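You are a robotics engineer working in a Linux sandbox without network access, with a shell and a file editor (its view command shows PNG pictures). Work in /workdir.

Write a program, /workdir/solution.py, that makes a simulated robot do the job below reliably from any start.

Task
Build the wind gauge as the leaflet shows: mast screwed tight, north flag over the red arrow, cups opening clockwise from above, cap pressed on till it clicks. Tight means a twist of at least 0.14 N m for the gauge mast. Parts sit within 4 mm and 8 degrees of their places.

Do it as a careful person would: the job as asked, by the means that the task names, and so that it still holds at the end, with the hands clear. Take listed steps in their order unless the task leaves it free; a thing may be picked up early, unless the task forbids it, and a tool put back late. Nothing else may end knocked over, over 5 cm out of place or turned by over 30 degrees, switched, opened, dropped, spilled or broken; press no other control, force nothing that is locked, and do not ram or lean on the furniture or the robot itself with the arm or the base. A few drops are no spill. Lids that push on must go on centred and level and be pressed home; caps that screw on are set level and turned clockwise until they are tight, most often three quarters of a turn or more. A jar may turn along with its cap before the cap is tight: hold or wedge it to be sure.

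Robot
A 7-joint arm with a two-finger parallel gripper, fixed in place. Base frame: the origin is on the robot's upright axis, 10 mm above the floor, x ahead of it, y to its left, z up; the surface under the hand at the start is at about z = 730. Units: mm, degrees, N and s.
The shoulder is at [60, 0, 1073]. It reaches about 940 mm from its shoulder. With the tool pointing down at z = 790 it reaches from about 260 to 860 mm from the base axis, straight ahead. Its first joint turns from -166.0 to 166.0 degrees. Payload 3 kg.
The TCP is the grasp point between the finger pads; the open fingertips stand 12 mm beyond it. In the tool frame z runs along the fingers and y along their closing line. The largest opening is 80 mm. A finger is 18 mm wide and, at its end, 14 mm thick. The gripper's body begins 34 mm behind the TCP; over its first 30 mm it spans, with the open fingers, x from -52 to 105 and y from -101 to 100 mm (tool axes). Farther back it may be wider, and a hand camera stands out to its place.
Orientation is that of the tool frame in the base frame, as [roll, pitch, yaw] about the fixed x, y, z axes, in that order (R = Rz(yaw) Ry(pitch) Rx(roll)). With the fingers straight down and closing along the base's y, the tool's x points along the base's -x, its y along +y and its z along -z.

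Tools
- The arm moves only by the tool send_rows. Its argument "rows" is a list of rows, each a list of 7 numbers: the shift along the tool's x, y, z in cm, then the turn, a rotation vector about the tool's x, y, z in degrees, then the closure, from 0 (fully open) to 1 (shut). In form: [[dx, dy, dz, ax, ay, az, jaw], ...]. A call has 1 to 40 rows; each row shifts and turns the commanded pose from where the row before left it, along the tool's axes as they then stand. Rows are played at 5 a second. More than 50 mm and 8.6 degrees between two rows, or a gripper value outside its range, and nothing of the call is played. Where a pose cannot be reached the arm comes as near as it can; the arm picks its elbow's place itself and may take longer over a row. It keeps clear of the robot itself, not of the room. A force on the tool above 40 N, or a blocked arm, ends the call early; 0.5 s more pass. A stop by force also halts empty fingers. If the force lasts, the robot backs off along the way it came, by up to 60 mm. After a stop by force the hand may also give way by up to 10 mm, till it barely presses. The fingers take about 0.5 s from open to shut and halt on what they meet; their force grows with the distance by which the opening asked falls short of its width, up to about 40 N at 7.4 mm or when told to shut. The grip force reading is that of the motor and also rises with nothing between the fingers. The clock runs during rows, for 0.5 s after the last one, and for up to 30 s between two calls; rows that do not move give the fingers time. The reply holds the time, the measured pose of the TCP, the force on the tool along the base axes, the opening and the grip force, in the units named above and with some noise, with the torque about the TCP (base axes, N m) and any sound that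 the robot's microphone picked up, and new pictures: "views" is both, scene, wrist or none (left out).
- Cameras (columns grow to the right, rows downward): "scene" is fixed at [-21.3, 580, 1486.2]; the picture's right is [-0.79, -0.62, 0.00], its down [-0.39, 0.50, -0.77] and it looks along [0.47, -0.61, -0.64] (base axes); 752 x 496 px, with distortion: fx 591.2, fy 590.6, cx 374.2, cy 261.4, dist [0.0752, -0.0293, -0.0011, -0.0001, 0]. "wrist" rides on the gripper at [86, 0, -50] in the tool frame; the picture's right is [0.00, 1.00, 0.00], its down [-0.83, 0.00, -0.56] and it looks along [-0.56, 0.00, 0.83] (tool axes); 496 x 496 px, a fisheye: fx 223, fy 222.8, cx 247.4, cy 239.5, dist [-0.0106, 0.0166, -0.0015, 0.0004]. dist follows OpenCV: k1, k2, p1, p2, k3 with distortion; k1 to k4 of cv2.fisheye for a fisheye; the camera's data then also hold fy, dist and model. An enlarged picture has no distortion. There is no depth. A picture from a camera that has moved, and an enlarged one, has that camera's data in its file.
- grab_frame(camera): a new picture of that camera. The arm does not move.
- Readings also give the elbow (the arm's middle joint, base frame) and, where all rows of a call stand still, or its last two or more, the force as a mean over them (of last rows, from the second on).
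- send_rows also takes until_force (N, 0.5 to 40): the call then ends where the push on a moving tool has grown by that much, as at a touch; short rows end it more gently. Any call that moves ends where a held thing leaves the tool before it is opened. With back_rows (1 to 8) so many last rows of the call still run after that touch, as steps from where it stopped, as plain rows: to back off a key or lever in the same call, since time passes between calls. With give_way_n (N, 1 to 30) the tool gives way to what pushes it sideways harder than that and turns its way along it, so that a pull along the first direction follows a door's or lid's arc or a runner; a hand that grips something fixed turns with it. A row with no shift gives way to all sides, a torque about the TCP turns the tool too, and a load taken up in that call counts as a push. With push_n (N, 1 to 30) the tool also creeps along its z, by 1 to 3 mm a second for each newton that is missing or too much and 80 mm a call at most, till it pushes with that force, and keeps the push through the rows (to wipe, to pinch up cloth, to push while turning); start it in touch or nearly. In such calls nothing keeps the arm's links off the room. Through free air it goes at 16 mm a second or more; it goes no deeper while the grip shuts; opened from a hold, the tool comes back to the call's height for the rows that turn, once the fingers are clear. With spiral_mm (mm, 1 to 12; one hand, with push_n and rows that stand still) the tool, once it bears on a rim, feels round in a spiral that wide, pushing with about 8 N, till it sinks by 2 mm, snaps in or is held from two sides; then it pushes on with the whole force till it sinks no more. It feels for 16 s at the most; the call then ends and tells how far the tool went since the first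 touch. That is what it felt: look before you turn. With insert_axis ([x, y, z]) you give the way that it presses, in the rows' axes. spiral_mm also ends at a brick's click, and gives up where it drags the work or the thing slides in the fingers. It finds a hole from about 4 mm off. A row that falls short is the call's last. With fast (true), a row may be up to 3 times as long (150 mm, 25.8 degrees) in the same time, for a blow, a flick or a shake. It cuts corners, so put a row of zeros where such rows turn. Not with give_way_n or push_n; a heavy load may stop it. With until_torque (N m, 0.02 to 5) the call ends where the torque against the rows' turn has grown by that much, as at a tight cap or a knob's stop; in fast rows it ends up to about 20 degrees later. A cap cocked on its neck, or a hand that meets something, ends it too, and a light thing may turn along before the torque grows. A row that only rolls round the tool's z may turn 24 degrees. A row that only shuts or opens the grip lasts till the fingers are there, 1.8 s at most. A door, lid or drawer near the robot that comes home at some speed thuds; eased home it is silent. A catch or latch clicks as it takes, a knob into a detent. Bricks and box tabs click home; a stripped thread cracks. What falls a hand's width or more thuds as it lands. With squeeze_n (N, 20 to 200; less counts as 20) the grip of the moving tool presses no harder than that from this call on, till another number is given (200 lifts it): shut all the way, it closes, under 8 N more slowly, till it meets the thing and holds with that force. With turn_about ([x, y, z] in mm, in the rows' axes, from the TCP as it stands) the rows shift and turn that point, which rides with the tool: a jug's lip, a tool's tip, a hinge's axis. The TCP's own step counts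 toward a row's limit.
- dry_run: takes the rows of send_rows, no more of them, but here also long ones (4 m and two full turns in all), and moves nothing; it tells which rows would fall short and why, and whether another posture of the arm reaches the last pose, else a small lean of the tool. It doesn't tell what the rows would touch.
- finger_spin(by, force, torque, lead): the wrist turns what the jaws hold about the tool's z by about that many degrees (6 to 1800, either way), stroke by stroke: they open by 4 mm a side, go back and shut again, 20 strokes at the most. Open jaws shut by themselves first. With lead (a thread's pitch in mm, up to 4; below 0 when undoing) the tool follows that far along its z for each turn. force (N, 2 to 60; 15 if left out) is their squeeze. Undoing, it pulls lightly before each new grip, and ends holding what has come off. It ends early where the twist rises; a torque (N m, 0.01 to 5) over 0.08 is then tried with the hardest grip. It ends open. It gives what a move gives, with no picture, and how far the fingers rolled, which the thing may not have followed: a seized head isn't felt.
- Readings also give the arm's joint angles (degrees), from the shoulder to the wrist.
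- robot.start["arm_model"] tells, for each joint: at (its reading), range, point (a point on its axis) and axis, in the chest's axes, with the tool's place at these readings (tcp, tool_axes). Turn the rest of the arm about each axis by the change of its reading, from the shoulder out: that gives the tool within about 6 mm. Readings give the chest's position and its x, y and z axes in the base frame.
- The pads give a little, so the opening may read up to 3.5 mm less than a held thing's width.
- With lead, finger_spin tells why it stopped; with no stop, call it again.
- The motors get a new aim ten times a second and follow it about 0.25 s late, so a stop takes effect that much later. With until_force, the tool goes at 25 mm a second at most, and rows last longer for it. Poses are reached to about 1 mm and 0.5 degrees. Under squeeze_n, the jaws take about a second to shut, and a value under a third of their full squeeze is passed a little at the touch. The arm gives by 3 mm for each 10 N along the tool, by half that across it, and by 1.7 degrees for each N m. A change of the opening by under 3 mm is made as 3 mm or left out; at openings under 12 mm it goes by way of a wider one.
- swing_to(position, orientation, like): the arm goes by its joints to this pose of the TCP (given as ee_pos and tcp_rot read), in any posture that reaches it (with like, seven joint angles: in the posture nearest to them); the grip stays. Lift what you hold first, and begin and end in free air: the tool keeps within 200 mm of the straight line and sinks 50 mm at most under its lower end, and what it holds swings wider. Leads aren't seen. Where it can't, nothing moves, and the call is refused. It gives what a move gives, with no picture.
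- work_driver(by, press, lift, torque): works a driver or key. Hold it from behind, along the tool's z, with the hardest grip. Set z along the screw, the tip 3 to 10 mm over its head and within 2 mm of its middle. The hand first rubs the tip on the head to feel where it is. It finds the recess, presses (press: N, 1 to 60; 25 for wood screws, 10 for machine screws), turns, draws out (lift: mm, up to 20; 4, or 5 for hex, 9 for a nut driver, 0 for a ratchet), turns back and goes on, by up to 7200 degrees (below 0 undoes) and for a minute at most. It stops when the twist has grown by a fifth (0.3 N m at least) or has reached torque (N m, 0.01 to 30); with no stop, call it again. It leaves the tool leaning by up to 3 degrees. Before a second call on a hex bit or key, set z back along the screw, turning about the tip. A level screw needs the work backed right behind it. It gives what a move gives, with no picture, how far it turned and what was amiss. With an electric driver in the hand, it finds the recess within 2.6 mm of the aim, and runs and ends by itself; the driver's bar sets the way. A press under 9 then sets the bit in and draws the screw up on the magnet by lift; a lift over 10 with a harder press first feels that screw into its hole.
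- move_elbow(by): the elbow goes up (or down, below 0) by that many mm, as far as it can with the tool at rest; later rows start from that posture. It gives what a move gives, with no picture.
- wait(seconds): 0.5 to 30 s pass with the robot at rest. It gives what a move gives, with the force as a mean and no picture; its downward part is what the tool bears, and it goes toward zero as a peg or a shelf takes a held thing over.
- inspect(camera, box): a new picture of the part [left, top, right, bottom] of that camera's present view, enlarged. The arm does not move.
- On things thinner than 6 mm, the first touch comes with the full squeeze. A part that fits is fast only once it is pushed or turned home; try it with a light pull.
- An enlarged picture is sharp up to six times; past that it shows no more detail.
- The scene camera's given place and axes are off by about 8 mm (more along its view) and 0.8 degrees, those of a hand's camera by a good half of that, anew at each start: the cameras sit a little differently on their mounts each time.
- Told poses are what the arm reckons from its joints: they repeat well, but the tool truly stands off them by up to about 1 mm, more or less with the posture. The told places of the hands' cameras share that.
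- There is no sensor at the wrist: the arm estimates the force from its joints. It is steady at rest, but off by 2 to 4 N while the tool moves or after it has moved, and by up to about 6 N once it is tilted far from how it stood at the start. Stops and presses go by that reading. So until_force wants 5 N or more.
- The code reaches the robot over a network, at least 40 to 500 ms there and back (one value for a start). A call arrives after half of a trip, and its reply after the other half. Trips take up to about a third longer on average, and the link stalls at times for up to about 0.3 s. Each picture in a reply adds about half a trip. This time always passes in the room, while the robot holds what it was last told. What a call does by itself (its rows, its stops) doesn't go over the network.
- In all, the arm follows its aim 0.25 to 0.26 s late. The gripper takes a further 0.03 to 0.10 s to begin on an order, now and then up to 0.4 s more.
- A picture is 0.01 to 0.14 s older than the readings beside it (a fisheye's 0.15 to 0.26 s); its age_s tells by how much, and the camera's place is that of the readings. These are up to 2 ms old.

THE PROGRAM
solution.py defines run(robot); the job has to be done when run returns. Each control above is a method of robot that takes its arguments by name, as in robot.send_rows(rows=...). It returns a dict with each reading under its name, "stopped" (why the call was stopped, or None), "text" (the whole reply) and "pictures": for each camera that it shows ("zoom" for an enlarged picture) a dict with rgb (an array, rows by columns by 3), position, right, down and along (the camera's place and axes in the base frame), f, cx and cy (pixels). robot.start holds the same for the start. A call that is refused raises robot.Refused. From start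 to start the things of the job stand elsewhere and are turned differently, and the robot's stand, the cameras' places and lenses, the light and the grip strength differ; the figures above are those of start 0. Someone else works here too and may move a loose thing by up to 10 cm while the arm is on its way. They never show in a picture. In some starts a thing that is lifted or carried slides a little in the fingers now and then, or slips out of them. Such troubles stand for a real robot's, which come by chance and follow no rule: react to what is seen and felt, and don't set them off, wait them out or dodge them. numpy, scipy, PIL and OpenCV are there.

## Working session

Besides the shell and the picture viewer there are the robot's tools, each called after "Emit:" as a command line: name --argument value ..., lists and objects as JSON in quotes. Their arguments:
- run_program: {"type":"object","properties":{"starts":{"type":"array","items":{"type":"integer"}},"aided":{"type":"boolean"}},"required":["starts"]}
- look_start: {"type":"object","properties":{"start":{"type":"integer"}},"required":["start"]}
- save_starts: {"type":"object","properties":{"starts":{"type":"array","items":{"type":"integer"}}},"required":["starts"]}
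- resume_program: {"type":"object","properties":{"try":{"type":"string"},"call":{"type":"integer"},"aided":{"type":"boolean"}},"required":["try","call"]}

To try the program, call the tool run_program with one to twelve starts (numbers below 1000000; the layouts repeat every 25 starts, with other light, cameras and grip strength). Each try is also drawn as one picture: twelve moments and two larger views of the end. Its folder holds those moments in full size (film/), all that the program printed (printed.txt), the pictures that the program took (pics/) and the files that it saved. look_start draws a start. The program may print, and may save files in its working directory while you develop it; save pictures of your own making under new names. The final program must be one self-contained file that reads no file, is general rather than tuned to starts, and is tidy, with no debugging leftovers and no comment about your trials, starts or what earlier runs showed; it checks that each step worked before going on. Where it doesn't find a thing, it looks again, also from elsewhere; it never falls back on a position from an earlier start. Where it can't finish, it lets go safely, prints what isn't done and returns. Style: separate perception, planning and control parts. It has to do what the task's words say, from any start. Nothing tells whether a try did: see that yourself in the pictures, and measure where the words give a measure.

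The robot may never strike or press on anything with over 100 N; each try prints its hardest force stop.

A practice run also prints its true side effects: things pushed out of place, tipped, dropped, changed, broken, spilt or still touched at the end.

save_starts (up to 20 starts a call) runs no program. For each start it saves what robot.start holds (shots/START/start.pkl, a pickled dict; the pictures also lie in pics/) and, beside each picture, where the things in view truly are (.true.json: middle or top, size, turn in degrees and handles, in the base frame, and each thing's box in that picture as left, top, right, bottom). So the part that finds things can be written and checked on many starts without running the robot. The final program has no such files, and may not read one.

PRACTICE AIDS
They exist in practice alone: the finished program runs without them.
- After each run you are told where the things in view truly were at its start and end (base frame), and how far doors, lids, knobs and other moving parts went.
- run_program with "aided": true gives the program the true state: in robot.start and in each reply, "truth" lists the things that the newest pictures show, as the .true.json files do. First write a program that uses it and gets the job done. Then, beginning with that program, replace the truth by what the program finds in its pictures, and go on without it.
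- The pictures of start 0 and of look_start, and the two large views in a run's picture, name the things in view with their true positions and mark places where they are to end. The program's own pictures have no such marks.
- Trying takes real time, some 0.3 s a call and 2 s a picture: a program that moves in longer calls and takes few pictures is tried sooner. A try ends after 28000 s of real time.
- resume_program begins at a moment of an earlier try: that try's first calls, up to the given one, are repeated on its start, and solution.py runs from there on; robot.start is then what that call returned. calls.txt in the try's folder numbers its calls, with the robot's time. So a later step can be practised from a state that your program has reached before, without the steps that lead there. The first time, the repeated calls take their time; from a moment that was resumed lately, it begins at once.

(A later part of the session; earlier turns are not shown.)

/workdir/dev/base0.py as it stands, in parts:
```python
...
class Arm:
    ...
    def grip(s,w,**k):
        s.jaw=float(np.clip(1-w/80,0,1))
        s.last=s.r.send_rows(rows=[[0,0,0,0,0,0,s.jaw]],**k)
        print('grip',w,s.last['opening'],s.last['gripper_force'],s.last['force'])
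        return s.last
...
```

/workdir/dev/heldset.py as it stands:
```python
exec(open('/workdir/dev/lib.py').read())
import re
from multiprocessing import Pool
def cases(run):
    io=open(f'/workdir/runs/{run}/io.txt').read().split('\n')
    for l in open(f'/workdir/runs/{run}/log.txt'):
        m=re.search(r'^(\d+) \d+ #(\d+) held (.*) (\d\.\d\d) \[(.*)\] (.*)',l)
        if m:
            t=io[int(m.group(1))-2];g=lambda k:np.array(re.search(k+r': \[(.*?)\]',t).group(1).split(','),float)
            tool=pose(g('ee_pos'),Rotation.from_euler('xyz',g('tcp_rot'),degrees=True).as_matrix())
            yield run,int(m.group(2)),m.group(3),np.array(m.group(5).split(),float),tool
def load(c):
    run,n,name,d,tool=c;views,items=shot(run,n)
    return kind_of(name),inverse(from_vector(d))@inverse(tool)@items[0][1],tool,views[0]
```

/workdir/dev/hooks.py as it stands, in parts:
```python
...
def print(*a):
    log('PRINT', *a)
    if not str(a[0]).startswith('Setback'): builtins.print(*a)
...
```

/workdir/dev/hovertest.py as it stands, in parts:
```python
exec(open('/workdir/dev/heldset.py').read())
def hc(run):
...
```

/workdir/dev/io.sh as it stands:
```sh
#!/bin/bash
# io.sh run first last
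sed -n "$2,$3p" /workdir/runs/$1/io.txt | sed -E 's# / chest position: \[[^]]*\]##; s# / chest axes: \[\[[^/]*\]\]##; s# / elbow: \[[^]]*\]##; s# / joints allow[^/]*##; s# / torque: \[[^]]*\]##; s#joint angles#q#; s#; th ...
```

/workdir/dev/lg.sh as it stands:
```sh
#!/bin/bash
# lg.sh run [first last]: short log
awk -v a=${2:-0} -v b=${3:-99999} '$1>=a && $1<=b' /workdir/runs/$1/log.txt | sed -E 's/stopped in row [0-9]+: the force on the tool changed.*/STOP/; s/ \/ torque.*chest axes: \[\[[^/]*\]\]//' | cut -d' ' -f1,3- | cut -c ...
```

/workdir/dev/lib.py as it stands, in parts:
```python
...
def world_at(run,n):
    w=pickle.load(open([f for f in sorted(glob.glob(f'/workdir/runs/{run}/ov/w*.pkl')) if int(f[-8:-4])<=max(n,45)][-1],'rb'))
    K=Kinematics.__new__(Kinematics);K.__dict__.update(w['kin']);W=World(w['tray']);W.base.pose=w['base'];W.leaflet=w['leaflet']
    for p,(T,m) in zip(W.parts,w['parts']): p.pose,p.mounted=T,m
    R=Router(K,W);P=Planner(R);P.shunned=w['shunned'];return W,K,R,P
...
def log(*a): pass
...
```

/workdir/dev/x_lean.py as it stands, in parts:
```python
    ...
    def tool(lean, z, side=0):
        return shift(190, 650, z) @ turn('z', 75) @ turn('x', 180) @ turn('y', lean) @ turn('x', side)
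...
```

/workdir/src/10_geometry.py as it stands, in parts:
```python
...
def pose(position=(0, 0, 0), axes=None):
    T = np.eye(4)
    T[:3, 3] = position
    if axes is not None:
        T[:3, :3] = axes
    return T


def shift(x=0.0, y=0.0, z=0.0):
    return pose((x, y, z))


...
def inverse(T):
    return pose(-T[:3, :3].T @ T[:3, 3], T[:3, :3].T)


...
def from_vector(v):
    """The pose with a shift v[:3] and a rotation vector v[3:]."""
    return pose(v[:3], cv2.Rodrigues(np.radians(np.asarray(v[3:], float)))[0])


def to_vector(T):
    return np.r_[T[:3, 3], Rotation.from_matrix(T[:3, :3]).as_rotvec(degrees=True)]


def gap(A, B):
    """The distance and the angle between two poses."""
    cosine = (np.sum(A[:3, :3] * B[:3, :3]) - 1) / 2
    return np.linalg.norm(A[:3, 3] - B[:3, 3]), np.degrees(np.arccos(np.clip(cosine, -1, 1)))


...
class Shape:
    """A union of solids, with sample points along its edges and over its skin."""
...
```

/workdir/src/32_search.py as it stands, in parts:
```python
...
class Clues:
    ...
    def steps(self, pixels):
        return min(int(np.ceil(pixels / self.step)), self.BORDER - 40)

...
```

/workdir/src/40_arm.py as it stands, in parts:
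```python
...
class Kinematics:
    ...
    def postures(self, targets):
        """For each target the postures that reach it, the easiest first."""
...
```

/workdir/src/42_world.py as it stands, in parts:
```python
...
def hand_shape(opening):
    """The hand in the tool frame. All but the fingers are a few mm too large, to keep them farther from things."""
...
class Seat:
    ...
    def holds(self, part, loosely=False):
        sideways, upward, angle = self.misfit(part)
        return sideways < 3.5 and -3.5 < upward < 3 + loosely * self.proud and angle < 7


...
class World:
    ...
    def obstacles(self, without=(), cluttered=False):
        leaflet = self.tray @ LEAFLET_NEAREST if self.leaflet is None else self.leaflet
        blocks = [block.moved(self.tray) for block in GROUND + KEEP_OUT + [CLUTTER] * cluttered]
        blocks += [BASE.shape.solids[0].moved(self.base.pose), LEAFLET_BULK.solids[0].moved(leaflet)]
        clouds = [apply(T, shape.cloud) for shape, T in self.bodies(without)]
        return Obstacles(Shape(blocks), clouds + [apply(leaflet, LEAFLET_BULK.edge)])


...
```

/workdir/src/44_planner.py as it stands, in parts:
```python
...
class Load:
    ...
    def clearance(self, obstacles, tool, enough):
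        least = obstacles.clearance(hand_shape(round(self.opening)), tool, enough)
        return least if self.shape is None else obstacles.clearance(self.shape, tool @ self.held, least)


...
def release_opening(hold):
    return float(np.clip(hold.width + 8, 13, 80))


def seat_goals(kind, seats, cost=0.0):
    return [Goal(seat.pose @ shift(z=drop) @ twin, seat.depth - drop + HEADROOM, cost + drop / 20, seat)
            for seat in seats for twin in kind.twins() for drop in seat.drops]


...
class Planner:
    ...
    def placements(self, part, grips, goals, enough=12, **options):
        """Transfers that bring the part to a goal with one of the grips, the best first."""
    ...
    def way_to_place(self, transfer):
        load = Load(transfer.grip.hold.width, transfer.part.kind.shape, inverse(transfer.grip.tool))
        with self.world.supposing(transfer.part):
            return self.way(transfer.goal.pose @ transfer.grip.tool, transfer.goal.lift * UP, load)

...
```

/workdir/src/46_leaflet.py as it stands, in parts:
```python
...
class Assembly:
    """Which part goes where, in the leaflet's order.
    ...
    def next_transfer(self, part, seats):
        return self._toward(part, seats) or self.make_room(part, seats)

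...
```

```bash
cd /workdir && cat > /tmp/a.py <<'EOF'
exec(open('/workdir/dev/heldset.py').read())
for run,call,n in (('025_start38',1110,171),('025_start26',1080,None)):
    W,K,R,P=world_at(run,call);A=Assembly(P)
    if n is None: n=int([l for l in open(f'runs/{run}/log.txt') if ' held ' in l and int(l.split()[0])<=1088][-1].split('#')[1].split()[0])
    c=[c for c in cases(run) if c[1]==n][0];kind,held0,tool,view=load(c);held=from_vector(c[3])@held0
    p=min([p for p in W.parts if p.kind is kind],key=lambda p:gap(p.pose,tool@held0)[0])
    t=A.next_transfer(p,[s for s in A.steps[p] if not any(s.holds(q) for q in W.parts if q.kind is kind)]);print(kind.name,t.cost,to_vector(held0@t.grip.tool),to_vector(held@t.grip.tool),t.goal.seat)
    p.pose=None;ob=W.obstacles()
    for h in (inverse(t.grip.tool),held0,held):
        T=t.goal.pose@inverse(h);hs=hand_shape(round(release_opening(t.grip.hold)))
        print([[round(ob.clearance(Shape([s]),shift(z=z)@T,9),1) for s in hs.solids[4:]] for z in (0,)],ob.clearance(hs,T,9),T[2,2],len(K.postures([T])[0]))
        tr=P.placements(p,[replace(t.grip,tool=inverse(h))],seat_goals(kind,[t.goal.seat]),margin=-1.0);print(len(tr),[P.way_to_place(x) is not None for x in tr])
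EOF
python3 /tmp/a.py 2>&1 | sed 's/np.float64//g'; dev/lg.sh 025_start32 360 400 | cut -c1-130 | uniq; dev/io.sh 025_start32 379 381 | cut -c1-250
```

```text
vane boom 1.831616124043543 [ 0.29  0.   -1.14 -0.02  0.02  0.05] [ 0.8  -1.   -2.44  0.08 -0.18  0.05] Seat(carrier=Part(kind=Kind(name='gauge mast', shape=<__main__.Shape object at 0x7fd986d21040>, period=0, holds=[Hold(frame=array([[1., 0., 0., 0.],
       [0., 1., 0., 0.],
       [0., 0., 1., 0.],
       [0., 0., 0., 1.]]), width=8, patch=array([[  0. ,  47. ],
       [  0. ,  47.5],
       [  0. ,  48. ],
       [  0. ,  48.5],
       [  0. ,  49. ],
       [  0. ,  49.5],
       [  0. ,  50. ],
       [  0. ,  50.5],
       [  0. ,  51. ],
       [  0. ,  51.5],
       [  0. ,  52. ],
       [  0. ,  52.5],
       [  0. ,  53. ],
       [  0. ,  53.5],
       [  0. ,  54. ],
       [  0. ,  54.5],
       [  0. ,  55. ],
       [  0. ,  55.5],
       [  0. ,  56. ],
       [  0. ,  56.5],
       [  0. ,  57. ],
       [  0. ,  57.5],
       [  0. ,  58. ],
       [  0. ,  58.5],
       [  0. ,  59. ],
       [  0. ,  59.5],
       [  0. ,  60. ],
       [  0. ,  60.5],
       [  0. ,  61. ],
       [  0. ,  61.5],
       [  0. ,  62. ],
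       [  0. ,  62.5],
       [  0. ,  63. ],
       [  0. ,  63.5],
       [  0. ,  64. ],
       [  0. ,  64.5],
       [  0. ,  65. ],
       [  0. ,  65.5],
       [  0. ,  66. ],
       [  0. ,  66.5],
       [  0. ,  67. ],
       [  0. ,  67.5],
       [  0. ,  68. ],
       [  0. ,  68.5],
       [  0. ,  69. ],
       [  0. ,  69.5],
       [  0. ,  70. ],
       [  0. ,  70.5],
       [  0. ,  71. ],
       [  0. ,  71.5],
       [  0. ,  72. ],
       [  0. ,  72.5],
       [  0. ,  73. ],
       [  0. ,  73.5],
       [  0. ,  74. ],
       [  0. ,  74.5],
       [  0. ,  75. ],
       [  0. ,  75.5],
       [  0. ,  76. ],
       [  0. ,  76.5],
       [  0. ,  77. ],
       [  0. ,  77.5],
       [  0. ,  78. ],
       [  0. ,  78.5],
       [  0. ,  79. ],
       [  0. ,  79.5],
       [  0. ,  80. ],
       [  0. ,  80.5],
       [  0. ,  81. ],
       [  0. ,  81.5],
       [  0. ,  82. ],
       [  0. ,  82.5],
       [  0. ,  83. ],
       [  0. ,  83.5],
       [  0. ,  84. ],
       [  0. ,  84.5],
       [  0. ,  85. ],
       [  0. ,  85.5],
       [  0. ,  86. ],
       [  0. ,  86.5],
       [  0. ,  87. ],
       [  0. ,  87.5],
       [  0. ,  88. ],
       [  0. ,  88.5],
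       [  0. ,  89. ],
       [  0. ,  89.5],
       [  0. ,  90. ],
       [  0. ,  90.5],
       [  0. ,  91. ],
       [  0. ,  91.5],
       [  0. ,  92. ],
       [  0. ,  92.5],
       [  0. ,  93. ],
       [  0. ,  93.5],
       [  0. ,  94. ],
       [  0. ,  94.5],
       [  0. ,  95. ],
       [  0. ,  95.5],
       [  0. ,  96. ],
       [  0. ,  96.5],
       [  0. ,  97. ],
       [  0. ,  97.5],
       [  0. ,  98. ],
       [  0. ,  98.5],
       [  0. ,  99. ],
       [  0. ,  99.5],
       [  0. , 100. ],
       [  0. , 100.5],
       [  0. , 101. ],
       [  0. , 101.5],
       [  0. , 102. ],
       [  0. , 102.5],
       [  0. , 103. ],
       [  0. , 103.5],
       [  0. , 104. ],
       [  0. , 104.5],
       [  0. , 105. ],
       [  0. , 105.5],
       [  0. , 106. ],
       [  0. , 106.5],
       [  0. , 107. ],
       [  0. , 107.5],
       [  0. , 108. ],
       [  0. , 108.5],
       [  0. , 109. ],
       [  0. , 109.5],
       [  0. , 110. ],
       [  0. , 110.5],
       [  0. , 111. ],
       [  0. , 111.5],
       [  0. , 112. ],
       [  0. , 112.5],
       [  0. , 113. ],
       [  0. , 113.5],
       [  0. , 114. ],
       [  0. , 114.5],
       [  0. , 115. ],
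       [  0. , 115.5],
       [  0. , 116. ],
       [  0. , 116.5],
       [  0. , 117. ],
       [  0. , 117.5],
       [  0. , 118. ],
       [  0. , 118.5],
       [  0. , 119. ],
       [  0. , 119.5],
       [  0. , 120. ],
       [  0. , 120.5],
       [  0. , 121. ],
       [  0. , 121.5],
       [  0. , 122. ],
       [  0. , 122.5],
       [  0. , 123. ],
       [  0. , 123.5],
       [  0. , 124. ],
       [  0. , 124.5],
       [  0. , 125. ],
       [  0. , 125.5],
       [  0. , 126. ],
       [  0. , 126.5],
       [  0. , 127. ],
       [  0. , 127.5],
       [  0. , 128. ],
       [  0. , 128.5],
       [  0. , 129. ],
       [  0. , 129.5],
       [  0. , 130. ],
       [  0. , 130.5],
       [  0. , 131. ],
       [  0. , 131.5],
       [  0. , 132. ],
       [  0. , 132.5],
       [  0. , 133. ],
       [  0. , 133.5],
       [  0. , 134. ],
       [  0. , 134.5],
       [  0. , 135. ],
       [  0. , 135.5],
       [  0. , 136. ],
       [  0. , 136.5],
       [  0. , 137. ],
       [  0. , 137.5],
       [  0. , 138. ],
       [  0. , 138.5],
       [  0. , 139. ],
       [  0. , 139.5],
       [  0. , 140. ],
       [  0. , 140.5],
       [  0. , 141. ],
       [  0. , 141.5],
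       [  0. , 142. ],
       [  0. , 142.5],
       [  0. , 143. ],
       [  0. , 143.5],
       [  0. , 144. ],
       [  0. , 144.5],
       [  0. , 145. ],
       [  0. , 145.5],
       [  0. , 146. ],
       [  0. , 146.5],
       [  0. , 147. ],
       [  0. , 147.5],
       [  0. , 148. ],
       [  0. , 148.5],
       [  0. , 149. ],
       [  0. , 149.5],
       [  0. , 150. ],
       [  0. , 150.5],
       [  0. , 151. ],
       [  0. , 151.5],
       [  0. , 152. ],
       [  0. , 152.5],
       [  0. , 153. ],
       [  0. , 153.5],
       [  0. , 154. ],
       [  0. , 154.5],
       [  0. , 155. ],
       [  0. , 155.5],
       [  0. , 156. ],
       [  0. , 156.5],
       [  0. , 157. ],
       [  0. , 157.5],
       [  0. , 158. ],
       [  0. , 158.5],
       [  0. , 159. ],
       [  0. , 159.5],
       [  0. , 160. ],
       [  0. , 160.5],
       [  0. , 161. ]]), anchors=[(0, 144.4, 0), (0, 62.0, 1.5)], squeeze=200.0), Hold(frame=array([[ 0.97, -0.26,  0.  ,  0.  ],
       [ 0.26,  0.97,  0.  ,  0.  ],
       [ 0.  ,  0.  ,  1.  ,  0.  ],
       [ 0.  ,  0.  ,  0.  ,  1.  ]]), width=8, patch=array([[  0. ,  47. ],
       [  0. ,  47.5],
       [  0. ,  48. ],
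       [  0. ,  48.5],
       [  0. ,  49. ],
       [  0. ,  49.5],
       [  0. ,  50. ],
       [  0. ,  50.5],
       [  0. ,  51. ],
       [  0. ,  51.5],
       [  0. ,  52. ],
       [  0. ,  52.5],
       [  0. ,  53. ],
       [  0. ,  53.5],
       [  0. ,  54. ],
       [  0. ,  54.5],
       [  0. ,  55. ],
       [  0. ,  55.5],
       [  0. ,  56. ],
       [  0. ,  56.5],
       [  0. ,  57. ],
       [  0. ,  57.5],
       [  0. ,  58. ],
       [  0. ,  58.5],
       [  0. ,  59. ],
       [  0. ,  59.5],
       [  0. ,  60. ],
       [  0. ,  60.5],
       [  0. ,  61. ],
       [  0. ,  61.5],
       [  0. ,  62. ],
       [  0. ,  62.5],
       [  0. ,  63. ],
       [  0. ,  63.5],
       [  0. ,  64. ],
       [  0. ,  64.5],
       [  0. ,  65. ],
       [  0. ,  65.5],
       [  0. ,  66. ],
       [  0. ,  66.5],
       [  0. ,  67. ],
       [  0. ,  67.5],
       [  0. ,  68. ],
       [  0. ,  68.5],
       [  0. ,  69. ],
       [  0. ,  69.5],
       [  0. ,  70. ],
       [  0. ,  70.5],
       [  0. ,  71. ],
       [  0. ,  71.5],
       [  0. ,  72. ],
       [  0. ,  72.5],
       [  0. ,  73. ],
       [  0. ,  73.5],
       [  0. ,  74. ],
       [  0. ,  74.5],
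       [  0. ,  75. ],
       [  0. ,  75.5],
       [  0. ,  76. ],
       [  0. ,  76.5],
       [  0. ,  77. ],
       [  0. ,  77.5],
       [  0. ,  78. ],
       [  0. ,  78.5],
       [  0. ,  79. ],
       [  0. ,  79.5],
       [  0. ,  80. ],
       [  0. ,  80.5],
       [  0. ,  81. ],
       [  0. ,  81.5],
       [  0. ,  82. ],
       [  0. ,  82.5],
       [  0. ,  83. ],
       [  0. ,  83.5],
       [  0. ,  84. ],
       [  0. ,  84.5],
       [  0. ,  85. ],
       [  0. ,  85.5],
       [  0. ,  86. ],
       [  0. ,  86.5],
       [  0. ,  87. ],
       [  0. ,  87.5],
       [  0. ,  88. ],
       [  0. ,  88.5],
       [  0. ,  89. ],
       [  0. ,  89.5],
       [  0. ,  90. ],
       [  0. ,  90.5],
       [  0. ,  91. ],
       [  0. ,  91.5],
       [  0. ,  92. ],
       [  0. ,  92.5],
       [  0. ,  93. ],
       [  0. ,  93.5],
       [  0. ,  94. ],
       [  0. ,  94.5],
       [  0. ,  95. ],
       [  0. ,  95.5],
       [  0. ,  96. ],
       [  0. ,  96.5],
       [  0. ,  97. ],
       [  0. ,  97.5],
       [  0. ,  98. ],
       [  0. ,  98.5],
       [  0. ,  99. ],
       [  0. ,  99.5],
       [  0. , 100. ],
       [  0. , 100.5],
       [  0. , 101. ],
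       [  0. , 101.5],
       [  0. , 102. ],
       [  0. , 102.5],
       [  0. , 103. ],
       [  0. , 103.5],
       [  0. , 104. ],
       [  0. , 104.5],
       [  0. , 105. ],
       [  0. , 105.5],
       [  0. , 106. ],
       [  0. , 106.5],
       [  0. , 107. ],
       [  0. , 107.5],
       [  0. , 108. ],
       [  0. , 108.5],
       [  0. , 109. ],
       [  0. , 109.5],
       [  0. , 110. ],
       [  0. , 110.5],
       [  0. , 111. ],
       [  0. , 111.5],
       [  0. , 112. ],
       [  0. , 112.5],
       [  0. , 113. ],
       [  0. , 113.5],
       [  0. , 114. ],
       [  0. , 114.5],
       [  0. , 115. ],
       [  0. , 115.5],
       [  0. , 116. ],
       [  0. , 116.5],
       [  0. , 117. ],
       [  0. , 117.5],
       [  0. , 118. ],
       [  0. , 118.5],
       [  0. , 119. ],
       [  0. , 119.5],
       [  0. , 120. ],
       [  0. , 120.5],
       [  0. , 121. ],
       [  0. , 121.5],
       [  0. , 122. ],
       [  0. , 122.5],
       [  0. , 123. ],
       [  0. , 123.5],
       [  0. , 124. ],
       [  0. , 124.5],
       [  0. , 125. ],
       [  0. , 125.5],
       [  0. , 126. ],
       [  0. , 126.5],
       [  0. , 127. ],
       [  0. , 127.5],
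       [  0. , 128. ],
       [  0. , 128.5],
       [  0. , 129. ],
       [  0. , 129.5],
       [  0. , 130. ],
       [  0. , 130.5],
       [  0. , 131. ],
       [  0. , 131.5],
       [  0. , 132. ],
       [  0. , 132.5],
       [  0. , 133. ],
       [  0. , 133.5],
       [  0. , 134. ],
       [  0. , 134.5],
       [  0. , 135. ],
       [  0. , 135.5],
       [  0. , 136. ],
       [  0. , 136.5],
       [  0. , 137. ],
       [  0. , 137.5],
       [  0. , 138. ],
       [  0. , 138.5],
       [  0. , 139. ],
       [  0. , 139.5],
       [  0. , 140. ],
       [  0. , 140.5],
       [  0. , 141. ],
       [  0. , 141.5],
       [  0. , 142. ],
       [  0. , 142.5],
       [  0. , 143. ],
       [  0. , 143.5],
       [  0. , 144. ],
       [  0. , 144.5],
       [  0. , 145. ],
       [  0. , 145.5],
       [  0. , 146. ],
       [  0. , 146.5],
       [  0. , 147. ],
       [  0. , 147.5],
       [  0. , 148. ],
       [  0. , 148.5],
       [  0. , 149. ],
       [  0. , 149.5],
       [  0. , 150. ],
       [  0. , 150.5],
       [  0. , 151. ],
       [  0. , 151.5],
       [  0. , 152. ],
       [  0. , 152.5],
       [  0. , 153. ],
       [  0. , 153.5],
       [  0. , 154. ],
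       [  0. , 154.5],
       [  0. , 155. ],
       [  0. , 155.5],
       [  0. , 156. ],
       [  0. , 156.5],
       [  0. , 157. ],
       [  0. , 157.5],
       [  0. , 158. ],
       [  0. , 158.5],
       [  0. , 159. ],
       [  0. , 159.5],
       [  0. , 160. ],
       [  0. , 160.5],
       [  0. , 161. ]]), anchors=[(0, 144.4, 0), (0, 62.0, 1.5)], squeeze=200.0), Hold(frame=array([[ 0.87, -0.5 ,  0.  ,  0.  ],
       [ 0.5 ,  0.87,  0.  ,  0.  ],
       [ 0.  ,  0.  ,  1.  ,  0.  ],
       [ 0.  ,  0.  ,  0.  ,  1.  ]]), width=8, patch=array([[  0. ,  47. ],
       [  0. ,  47.5],
       [  0. ,  48. ],
       [  0. ,  48.5],
       [  0. ,  49. ],
       [  0. ,  49.5],
       [  0. ,  50. ],
       [  0. ,  50.5],
       [  0. ,  51. ],
       [  0. ,  51.5],
       [  0. ,  52. ],
       [  0. ,  52.5],
       [  0. ,  53. ],
       [  0. ,  53.5],
       [  0. ,  54. ],
       [  0. ,  54.5],
       [  0. ,  55. ],
       [  0. ,  55.5],
       [  0. ,  56. ],
       [  0. ,  56.5],
       [  0. ,  57. ],
       [  0. ,  57.5],
       [  0. ,  58. ],
       [  0. ,  58.5],
       [  0. ,  59. ],
       [  0. ,  59.5],
       [  0. ,  60. ],
       [  0. ,  60.5],
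       [  0. ,  61. ],
       [  0. ,  61.5],
       [  0. ,  62. ],
       [  0. ,  62.5],
       [  0. ,  63. ],
       [  0. ,  63.5],
       [  0. ,  64. ],
       [  0. ,  64.5],
       [  0. ,  65. ],
       [  0. ,  65.5],
       [  0. ,  66. ],
       [  0. ,  66.5],
       [  0. ,  67. ],
       [  0. ,  67.5],
       [  0. ,  68. ],
       [  0. ,  68.5],
       [  0. ,  69. ],
       [  0. ,  69.5],
       [  0. ,  70. ],
       [  0. ,  70.5],
       [  0. ,  71. ],
       [  0. ,  71.5],
       [  0. ,  72. ],
       [  0. ,  72.5],
       [  0. ,  73. ],
       [  0. ,  73.5],
       [  0. ,  74. ],
       [  0. ,  74.5],
       [  0. ,  75. ],
       [  0. ,  75.5],
       [  0. ,  76. ],
       [  0. ,  76.5],
       [  0. ,  77. ],
       [  0. ,  77.5],
       [  0. ,  78. ],
       [  0. ,  78.5],
       [  0. ,  79. ],
       [  0. ,  79.5],
       [  0. ,  80. ],
       [  0. ,  80.5],
       [  0. ,  81. ],
       [  0. ,  81.5],
       [  0. ,  82. ],
       [  0. ,  82.5],
       [  0. ,  83. ],
       [  0. ,  83.5],
       [  0. ,  84. ],
       [  0. ,  84.5],
       [  0. ,  85. ],
       [  0. ,  85.5],
       [  0. ,  86. ],
       [  0. ,  86.5],
       [  0. ,  87. ],
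       [  0. ,  87.5],
       [  0. ,  88. ],
       [  0. ,  88.5],
       [  0. ,  89. ],
       [  0. ,  89.5],
       [  0. ,  90. ],
       [  0. ,  90.5],
       [  0. ,  91. ],
       [  0. ,  91.5],
       [  0. ,  92. ],
       [  0. ,  92.5],
       [  0. ,  93. ],
       [  0. ,  93.5],
       [  0. ,  94. ],
       [  0. ,  94.5],
       [  0. ,  95. ],
       [  0. ,  95.5],
       [  0. ,  96. ],
       [  0. ,  96.5],
       [  0. ,  97. ],
       [  0. ,  97.5],
       [  0. ,  98. ],
       [  0. ,  98.5],
       [  0. ,  99. ],
       [  0. ,  99.5],
       [  0. , 100. ],
       [  0. , 100.5],
       [  0. , 101. ],
       [  0. , 101.5],
       [  0. , 102. ],
       [  0. , 102.5],
       [  0. , 103. ],
       [  0. , 103.5],
       [  0. , 104. ],
       [  0. , 104.5],
       [  0. , 105. ],
       [  0. , 105.5],
       [  0. , 106. ],
       [  0. , 106.5],
       [  0. , 107. ],
       [  0. , 107.5],
       [  0. , 108. ],
       [  0. , 108.5],
       [  0. , 109. ],
       [  0. , 109.5],
       [  0. , 110. ],
       [  0. , 110.5],
       [  0. , 111. ],
       [  0. , 111.5],
       [  0. , 112. ],
       [  0. , 112.5],
       [  0. , 113. ],
       [  0. , 113.5],
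       [  0. , 114. ],
       [  0. , 114.5],
       [  0. , 115. ],
       [  0. , 115.5],
       [  0. , 116. ],
       [  0. , 116.5],
       [  0. , 117. ],
       [  0. , 117.5],
       [  0. , 118. ],
       [  0. , 118.5],
       [  0. , 119. ],
       [  0. , 119.5],
       [  0. , 120. ],
       [  0. , 120.5],
       [  0. , 121. ],
       [  0. , 121.5],
       [  0. , 122. ],
       [  0. , 122.5],
       [  0. , 123. ],
       [  0. , 123.5],
       [  0. , 124. ],
       [  0. , 124.5],
       [  0. , 125. ],
       [  0. , 125.5],
       [  0. , 126. ],
< truncated lines 625-3036 >
...,
       [76.,  4.],
       [76.,  6.],
       [76.,  8.],
       [76., 10.],
       [76., 12.],
       [76., 14.],
       [78.,  0.],
       [78.,  2.],
       [78.,  4.],
       [78.,  6.],
       [78.,  8.],
       [78., 10.],
       [78., 12.],
       [78., 14.]]), anchors=[((28.0), 7, 0.5), ((42.0), 7, 0.5), ((56.0), 7, 0.5), ((70.0), 7, 0.5)], squeeze=200.0), Hold(frame=array([[-0.5 , -0.87,  0.  ,  0.  ],
       [ 0.87, -0.5 ,  0.  ,  0.  ],
       [ 0.  ,  0.  ,  1.  ,  0.  ],
       [ 0.  ,  0.  ,  0.  ,  1.  ]]), width=12.0, patch=array([[16.,  0.],
       [16.,  2.],
       [16.,  4.],
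       [16.,  6.],
       [16.,  8.],
       [16., 10.],
       [16., 12.],
       [16., 14.],
       [18.,  0.],
       [18.,  2.],
       [18.,  4.],
       [18.,  6.],
       [18.,  8.],
       [18., 10.],
       [18., 12.],
       [18., 14.],
       [20.,  0.],
       [20.,  2.],
       [20.,  4.],
       [20.,  6.],
       [20.,  8.],
       [20., 10.],
       [20., 12.],
       [20., 14.],
       [22.,  0.],
       [22.,  2.],
       [22.,  4.],
       [22.,  6.],
       [22.,  8.],
       [22., 10.],
       [22., 12.],
       [22., 14.],
       [24.,  0.],
       [24.,  2.],
       [24.,  4.],
       [24.,  6.],
       [24.,  8.],
       [24., 10.],
       [24., 12.],
       [24., 14.],
       [26.,  0.],
       [26.,  2.],
       [26.,  4.],
       [26.,  6.],
       [26.,  8.],
       [26., 10.],
       [26., 12.],
       [26., 14.],
       [28.,  0.],
       [28.,  2.],
       [28.,  4.],
       [28.,  6.],
       [28.,  8.],
       [28., 10.],
       [28., 12.],
       [28., 14.],
       [30.,  0.],
       [30.,  2.],
       [30.,  4.],
       [30.,  6.],
       [30.,  8.],
       [30., 10.],
       [30., 12.],
       [30., 14.],
       [32.,  0.],
       [32.,  2.],
       [32.,  4.],
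       [32.,  6.],
       [32.,  8.],
       [32., 10.],
       [32., 12.],
       [32., 14.],
       [34.,  0.],
       [34.,  2.],
       [34.,  4.],
       [34.,  6.],
       [34.,  8.],
       [34., 10.],
       [34., 12.],
       [34., 14.],
       [36.,  0.],
       [36.,  2.],
       [36.,  4.],
       [36.,  6.],
       [36.,  8.],
       [36., 10.],
       [36., 12.],
       [36., 14.],
       [38.,  0.],
       [38.,  2.],
       [38.,  4.],
       [38.,  6.],
       [38.,  8.],
       [38., 10.],
       [38., 12.],
       [38., 14.],
       [40.,  0.],
       [40.,  2.],
       [40.,  4.],
       [40.,  6.],
       [40.,  8.],
       [40., 10.],
       [40., 12.],
       [40., 14.],
       [42.,  0.],
       [42.,  2.],
       [42.,  4.],
       [42.,  6.],
       [42.,  8.],
       [42., 10.],
       [42., 12.],
       [42., 14.],
       [44.,  0.],
       [44.,  2.],
       [44.,  4.],
       [44.,  6.],
       [44.,  8.],
       [44., 10.],
       [44., 12.],
       [44., 14.],
       [46.,  0.],
       [46.,  2.],
       [46.,  4.],
       [46.,  6.],
       [46.,  8.],
       [46., 10.],
       [46., 12.],
       [46., 14.],
       [48.,  0.],
       [48.,  2.],
       [48.,  4.],
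       [48.,  6.],
       [48.,  8.],
       [48., 10.],
       [48., 12.],
       [48., 14.],
       [50.,  0.],
       [50.,  2.],
       [50.,  4.],
       [50.,  6.],
       [50.,  8.],
       [50., 10.],
       [50., 12.],
       [50., 14.],
       [52.,  0.],
       [52.,  2.],
       [52.,  4.],
       [52.,  6.],
       [52.,  8.],
       [52., 10.],
       [52., 12.],
       [52., 14.],
       [54.,  0.],
       [54.,  2.],
       [54.,  4.],
       [54.,  6.],
       [54.,  8.],
       [54., 10.],
       [54., 12.],
       [54., 14.],
       [56.,  0.],
       [56.,  2.],
       [56.,  4.],
       [56.,  6.],
       [56.,  8.],
       [56., 10.],
       [56., 12.],
       [56., 14.],
       [58.,  0.],
       [58.,  2.],
       [58.,  4.],
       [58.,  6.],
       [58.,  8.],
       [58., 10.],
       [58., 12.],
       [58., 14.],
       [60.,  0.],
       [60.,  2.],
       [60.,  4.],
       [60.,  6.],
       [60.,  8.],
       [60., 10.],
       [60., 12.],
       [60., 14.],
       [62.,  0.],
       [62.,  2.],
       [62.,  4.],
       [62.,  6.],
       [62.,  8.],
       [62., 10.],
       [62., 12.],
       [62., 14.],
       [64.,  0.],
       [64.,  2.],
       [64.,  4.],
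       [64.,  6.],
       [64.,  8.],
       [64., 10.],
       [64., 12.],
       [64., 14.],
       [66.,  0.],
       [66.,  2.],
       [66.,  4.],
       [66.,  6.],
       [66.,  8.],
       [66., 10.],
       [66., 12.],
       [66., 14.],
       [68.,  0.],
       [68.,  2.],
       [68.,  4.],
       [68.,  6.],
       [68.,  8.],
       [68., 10.],
       [68., 12.],
       [68., 14.],
       [70.,  0.],
       [70.,  2.],
       [70.,  4.],
       [70.,  6.],
       [70.,  8.],
       [70., 10.],
       [70., 12.],
       [70., 14.],
       [72.,  0.],
       [72.,  2.],
       [72.,  4.],
       [72.,  6.],
       [72.,  8.],
       [72., 10.],
       [72., 12.],
       [72., 14.],
       [74.,  0.],
       [74.,  2.],
       [74.,  4.],
       [74.,  6.],
       [74.,  8.],
       [74., 10.],
       [74., 12.],
       [74., 14.],
       [76.,  0.],
       [76.,  2.],
       [76.,  4.],
       [76.,  6.],
       [76.,  8.],
       [76., 10.],
       [76., 12.],
       [76., 14.],
       [78.,  0.],
       [78.,  2.],
       [78.,  4.],
       [78.,  6.],
       [78.,  8.],
       [78., 10.],
       [78., 12.],
       [78., 14.]]), anchors=[((28.0), 7, 0.5), ((42.0), 7, 0.5), ((56.0), 7, 0.5), ((70.0), 7, 0.5)], squeeze=200.0), Hold(frame=array([[-0.5 ,  0.87,  0.  ,  0.  ],
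       [-0.87, -0.5 ,  0.  ,  0.  ],
       [ 0.  ,  0.  ,  1.  ,  0.  ],
       [ 0.  ,  0.  ,  0.  ,  1.  ]]), width=12.0, patch=array([[16.,  0.],
       [16.,  2.],
       [16.,  4.],
       [16.,  6.],
       [16.,  8.],
       [16., 10.],
       [16., 12.],
       [16., 14.],
       [18.,  0.],
       [18.,  2.],
       [18.,  4.],
       [18.,  6.],
       [18.,  8.],
       [18., 10.],
       [18., 12.],
       [18., 14.],
       [20.,  0.],
       [20.,  2.],
       [20.,  4.],
       [20.,  6.],
       [20.,  8.],
       [20., 10.],
       [20., 12.],
       [20., 14.],
       [22.,  0.],
       [22.,  2.],
       [22.,  4.],
       [22.,  6.],
       [22.,  8.],
       [22., 10.],
       [22., 12.],
       [22., 14.],
       [24.,  0.],
       [24.,  2.],
       [24.,  4.],
       [24.,  6.],
       [24.,  8.],
       [24., 10.],
       [24., 12.],
       [24., 14.],
       [26.,  0.],
       [26.,  2.],
       [26.,  4.],
       [26.,  6.],
       [26.,  8.],
       [26., 10.],
       [26., 12.],
       [26., 14.],
       [28.,  0.],
       [28.,  2.],
       [28.,  4.],
       [28.,  6.],
       [28.,  8.],
       [28., 10.],
       [28., 12.],
       [28., 14.],
       [30.,  0.],
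       [30.,  2.],
       [30.,  4.],
       [30.,  6.],
       [30.,  8.],
       [30., 10.],
       [30., 12.],
       [30., 14.],
       [32.,  0.],
       [32.,  2.],
       [32.,  4.],
       [32.,  6.],
       [32.,  8.],
       [32., 10.],
       [32., 12.],
       [32., 14.],
       [34.,  0.],
       [34.,  2.],
       [34.,  4.],
       [34.,  6.],
       [34.,  8.],
       [34., 10.],
       [34., 12.],
       [34., 14.],
       [36.,  0.],
       [36.,  2.],
       [36.,  4.],
       [36.,  6.],
       [36.,  8.],
       [36., 10.],
       [36., 12.],
       [36., 14.],
       [38.,  0.],
       [38.,  2.],
       [38.,  4.],
       [38.,  6.],
       [38.,  8.],
       [38., 10.],
       [38., 12.],
       [38., 14.],
       [40.,  0.],
       [40.,  2.],
       [40.,  4.],
       [40.,  6.],
       [40.,  8.],
       [40., 10.],
       [40., 12.],
       [40., 14.],
       [42.,  0.],
       [42.,  2.],
       [42.,  4.],
       [42.,  6.],
       [42.,  8.],
       [42., 10.],
       [42., 12.],
       [42., 14.],
       [44.,  0.],
       [44.,  2.],
       [44.,  4.],
       [44.,  6.],
       [44.,  8.],
       [44., 10.],
       [44., 12.],
       [44., 14.],
       [46.,  0.],
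       [46.,  2.],
       [46.,  4.],
       [46.,  6.],
       [46.,  8.],
       [46., 10.],
       [46., 12.],
       [46., 14.],
       [48.,  0.],
       [48.,  2.],
       [48.,  4.],
       [48.,  6.],
       [48.,  8.],
       [48., 10.],
       [48., 12.],
       [48., 14.],
       [50.,  0.],
       [50.,  2.],
       [50.,  4.],
       [50.,  6.],
       [50.,  8.],
       [50., 10.],
       [50., 12.],
       [50., 14.],
       [52.,  0.],
       [52.,  2.],
       [52.,  4.],
       [52.,  6.],
       [52.,  8.],
       [52., 10.],
       [52., 12.],
       [52., 14.],
       [54.,  0.],
       [54.,  2.],
       [54.,  4.],
       [54.,  6.],
       [54.,  8.],
       [54., 10.],
       [54., 12.],
       [54., 14.],
       [56.,  0.],
       [56.,  2.],
       [56.,  4.],
       [56.,  6.],
       [56.,  8.],
       [56., 10.],
       [56., 12.],
       [56., 14.],
       [58.,  0.],
       [58.,  2.],
       [58.,  4.],
       [58.,  6.],
       [58.,  8.],
       [58., 10.],
       [58., 12.],
       [58., 14.],
       [60.,  0.],
       [60.,  2.],
       [60.,  4.],
       [60.,  6.],
       [60.,  8.],
       [60., 10.],
       [60., 12.],
       [60., 14.],
       [62.,  0.],
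       [62.,  2.],
       [62.,  4.],
       [62.,  6.],
       [62.,  8.],
       [62., 10.],
       [62., 12.],
       [62., 14.],
       [64.,  0.],
       [64.,  2.],
       [64.,  4.],
       [64.,  6.],
       [64.,  8.],
       [64., 10.],
       [64., 12.],
       [64., 14.],
       [66.,  0.],
       [66.,  2.],
       [66.,  4.],
       [66.,  6.],
       [66.,  8.],
       [66., 10.],
       [66., 12.],
       [66., 14.],
       [68.,  0.],
       [68.,  2.],
       [68.,  4.],
       [68.,  6.],
       [68.,  8.],
       [68., 10.],
       [68., 12.],
       [68., 14.],
       [70.,  0.],
       [70.,  2.],
       [70.,  4.],
       [70.,  6.],
       [70.,  8.],
       [70., 10.],
       [70., 12.],
       [70., 14.],
       [72.,  0.],
       [72.,  2.],
       [72.,  4.],
       [72.,  6.],
       [72.,  8.],
       [72., 10.],
       [72., 12.],
       [72., 14.],
       [74.,  0.],
       [74.,  2.],
       [74.,  4.],
       [74.,  6.],
       [74.,  8.],
       [74., 10.],
       [74., 12.],
       [74., 14.],
       [76.,  0.],
       [76.,  2.],
       [76.,  4.],
       [76.,  6.],
       [76.,  8.],
       [76., 10.],
       [76., 12.],
       [76., 14.],
       [78.,  0.],
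       [78.,  2.],
       [78.,  4.],
       [78.,  6.],
       [78.,  8.],
       [78., 10.],
       [78., 12.],
       [78., 14.]]), anchors=[((28.0), 7, 0.5), ((42.0), 7, 0.5), ((56.0), 7, 0.5), ((70.0), 7, 0.5)], squeeze=200.0)], rests=(array([[1., 0., 0., 0.],
       [0., 1., 0., 0.],
       [0., 0., 1., 0.],
       [0., 0., 0., 1.]]),), falls=(array([[ 1.,  0.,  0.,  0.],
       [ 0., -1., -0.,  0.],
       [ 0.,  0., -1.,  0.],
       [ 0.,  0.,  0.,  1.]]),), teeters=()), pose=array([[  0.73,  -0.68,   0.03, 481.87],
       [  0.68,   0.73,   0.03, 444.93],
       [ -0.05,  -0.  ,   1.  , 954.37],
       [  0.  ,   0.  ,   0.  ,   1.  ]]), mounted=np.True_, seat=None), place=array([[ -0.5 ,   0.87,   0.  , -35.  ],
       [ -0.87,  -0.5 ,   0.  , -60.62],
       [  0.  ,   0.  ,   1.  ,  14.  ],
       [  0.  ,   0.  ,   0.  ,   1.  ]]), depth=13.1, drops=(0,), proud=0.0)
[[9, 9, 9, 9, 9, 9]] 9 -0.9985938972087597 3
1 [True]
[[9, 9, 9, 9, 9, 9]] 9 -0.5389614953116865 0
0 []
[[9, 9, 9, 9, 9, 9]] 9 -0.5397943617858298 0
0 []
364 #45 measure south flag 0.86 [0.1 -0.2 -0.1 -0.2 0 0.9]
370 #46 examine north flag 0.70
370 PLAN north flag -> park R c8.4 +49>+49 tcp[2.2 2.7 17.7]
375 #47 hover north flag 0.66 [0.6 -0.3 0.1 0 0 0.1]
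378 shut 11.40 27.54 [0.9 0.3 -1.6 -0.3 -0.3 -0.1]
381 REFUSED swing_to it found no way there; nothing moved [21.5 43.9 15.8 69.6 7.4 54.3 -57.6]
381 REFUSED swing_to it found no way there; nothing moved [21.9 41.7 15.9 61.5 6.8 64.2 -55.3]
381 REFUSED swing_to it found no way there; nothing moved [48.5 33.4 11.5 80.1 41 85.5 63.7]
381 REFUSED swing_to it found no way there; nothing moved [48 31.2 11.9 72.8 41.2 92.7 69.9]
381 REFUSED swing_to it found no way there; nothing moved [21.7 49 15.5 72.8 7.6 46.3 -59.7]
381 REFUSED swing_to it found no way there; nothing moved [21.5 43.9 15.7 69.5 7.4 54.4 -57.6]
381 REFUSED swing_to it found no way there; nothing moved [22 41.7 15.9 61.4 6.8 64.3 -55.3]
381 REFUSED swing_to it found no way there; nothing moved [48.5 33.3 11.5 80 41.1 85.7 63.8]
381 REFUSED swing_to it found no way there; nothing moved [48 31.1 11.9 72.7 41.2 92.8 70.1]
381 REFUSED swing_to it found no way there; nothing moved [21.7 48.9 15.5 72.8 7.6 46.4 -59.7]
381 REFUSED swing_to it found no way there; nothing moved [21.5 43.8 15.7 69.4 7.4 54.5 -57.5]
381 REFUSED swing_to it found no way there; nothing moved [22 41.8 15.8 61.2 6.8 64.5 -55.2]
381 REFUSED swing_to it found no way there; nothing moved [48.5 33.2 11.5 79.8 41.1 85.8 64]
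381 REFUSED swing_to it found no way there; nothing moved [48 31.1 11.8 72.4 41.2 93 70.2]
381 REFUSED swing_to it found no way there; nothing moved [21.7 48.9 15.5 72.7 7.6 46.5 -59.6]
381 REFUSED swing_to it found no way there; nothing moved [21.6 43.9 15.7 69.7 7.5 54.2 -57.7]
381 REFUSED swing_to it found no way there; nothing moved [22 41.7 15.8 61.7 6.9 64.1 -55.4]
381 REFUSED swing_to it found no way there; nothing moved [48.6 33.4 11.4 80.2 41.1 85.4 63.6]
381 REFUSED swing_to it found no way there; nothing moved [48.1 31.2 11.8 73 41.2 92.5 69.8]
381 REFUSED swing_to it found no way there; nothing moved [21.7 49 15.5 72.8 7.6 46.3 -59.7]
381 REFUSED swing_to it found no way there; nothing moved [21.6 43.9 15.7 69.5 7.4 54.5 -57.6]
381 REFUSED swing_to it found no way there; nothing moved [22 41.8 15.8 61.3 6.9 64.4 -55.3]
381 REFUSED swing_to it found no way there; nothing moved [48.6 33.3 11.4 79.9 41.1 85.8 63.9]
381 REFUSED swing_to it found no way there; nothing moved [48.1 31.1 11.7 72.6 41.2 92.9 70.1]
381 REFUSED swing_to it found no way there; nothing moved [21.7 48.9 15.4 72.7 7.6 46.5 -59.6]
381 PRINT Setback: the north flag can't be brought to its place in this grip.
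395 #48 examine north flag 0.79
395 PLAN north flag -> compass cross h0 c6.8 -20>+80 tcp[0 10.6 17.2]
379 send_rows {'rows': (6, '[22.9 0.1 -19.4 0 0 0]'), 'until_force': 15} -> t: 805.0 / ee_pos: [942.7, 119.0, 808.2] / tcp_rot: [179.6, -49.7, 15.3] / force: [-1.0, 2.9, 0.7] / opening: 11.4 / gripper_force: 18.9 / q: [-3.8, 81.4, 20.0, 48.5, -25.8, 
380 wait {'seconds': 0.5} -> t: 806.1 / ee_pos: [942.7, 119.3, 808.3] / tcp_rot: [179.6, -49.7, 15.3] / force: [-1.0, 2.9, 0.8] / mean force: [-0.96, 2.93, 0.76] / opening: 11.4 / gripper_force: 18.4 / q: [-3.8, 81.4, 20.0, 48.5, -25.8, 3.7, -179.5]
381 send_rows {'rows': (5, '[36.6 0.2 -31 0 0 0]')} -> t: 807.9 / ee_pos: [942.1, 119.3, 856.2] / tcp_rot: [179.6, -49.7, 15.3] / force: [0.8, 2.2, -2.2] / opening: 11.4 / gripper_force: 19.1 / q: [-5.1, 73.0, 19.4, 56.8, -26.9, 3.8, -176.5]
```

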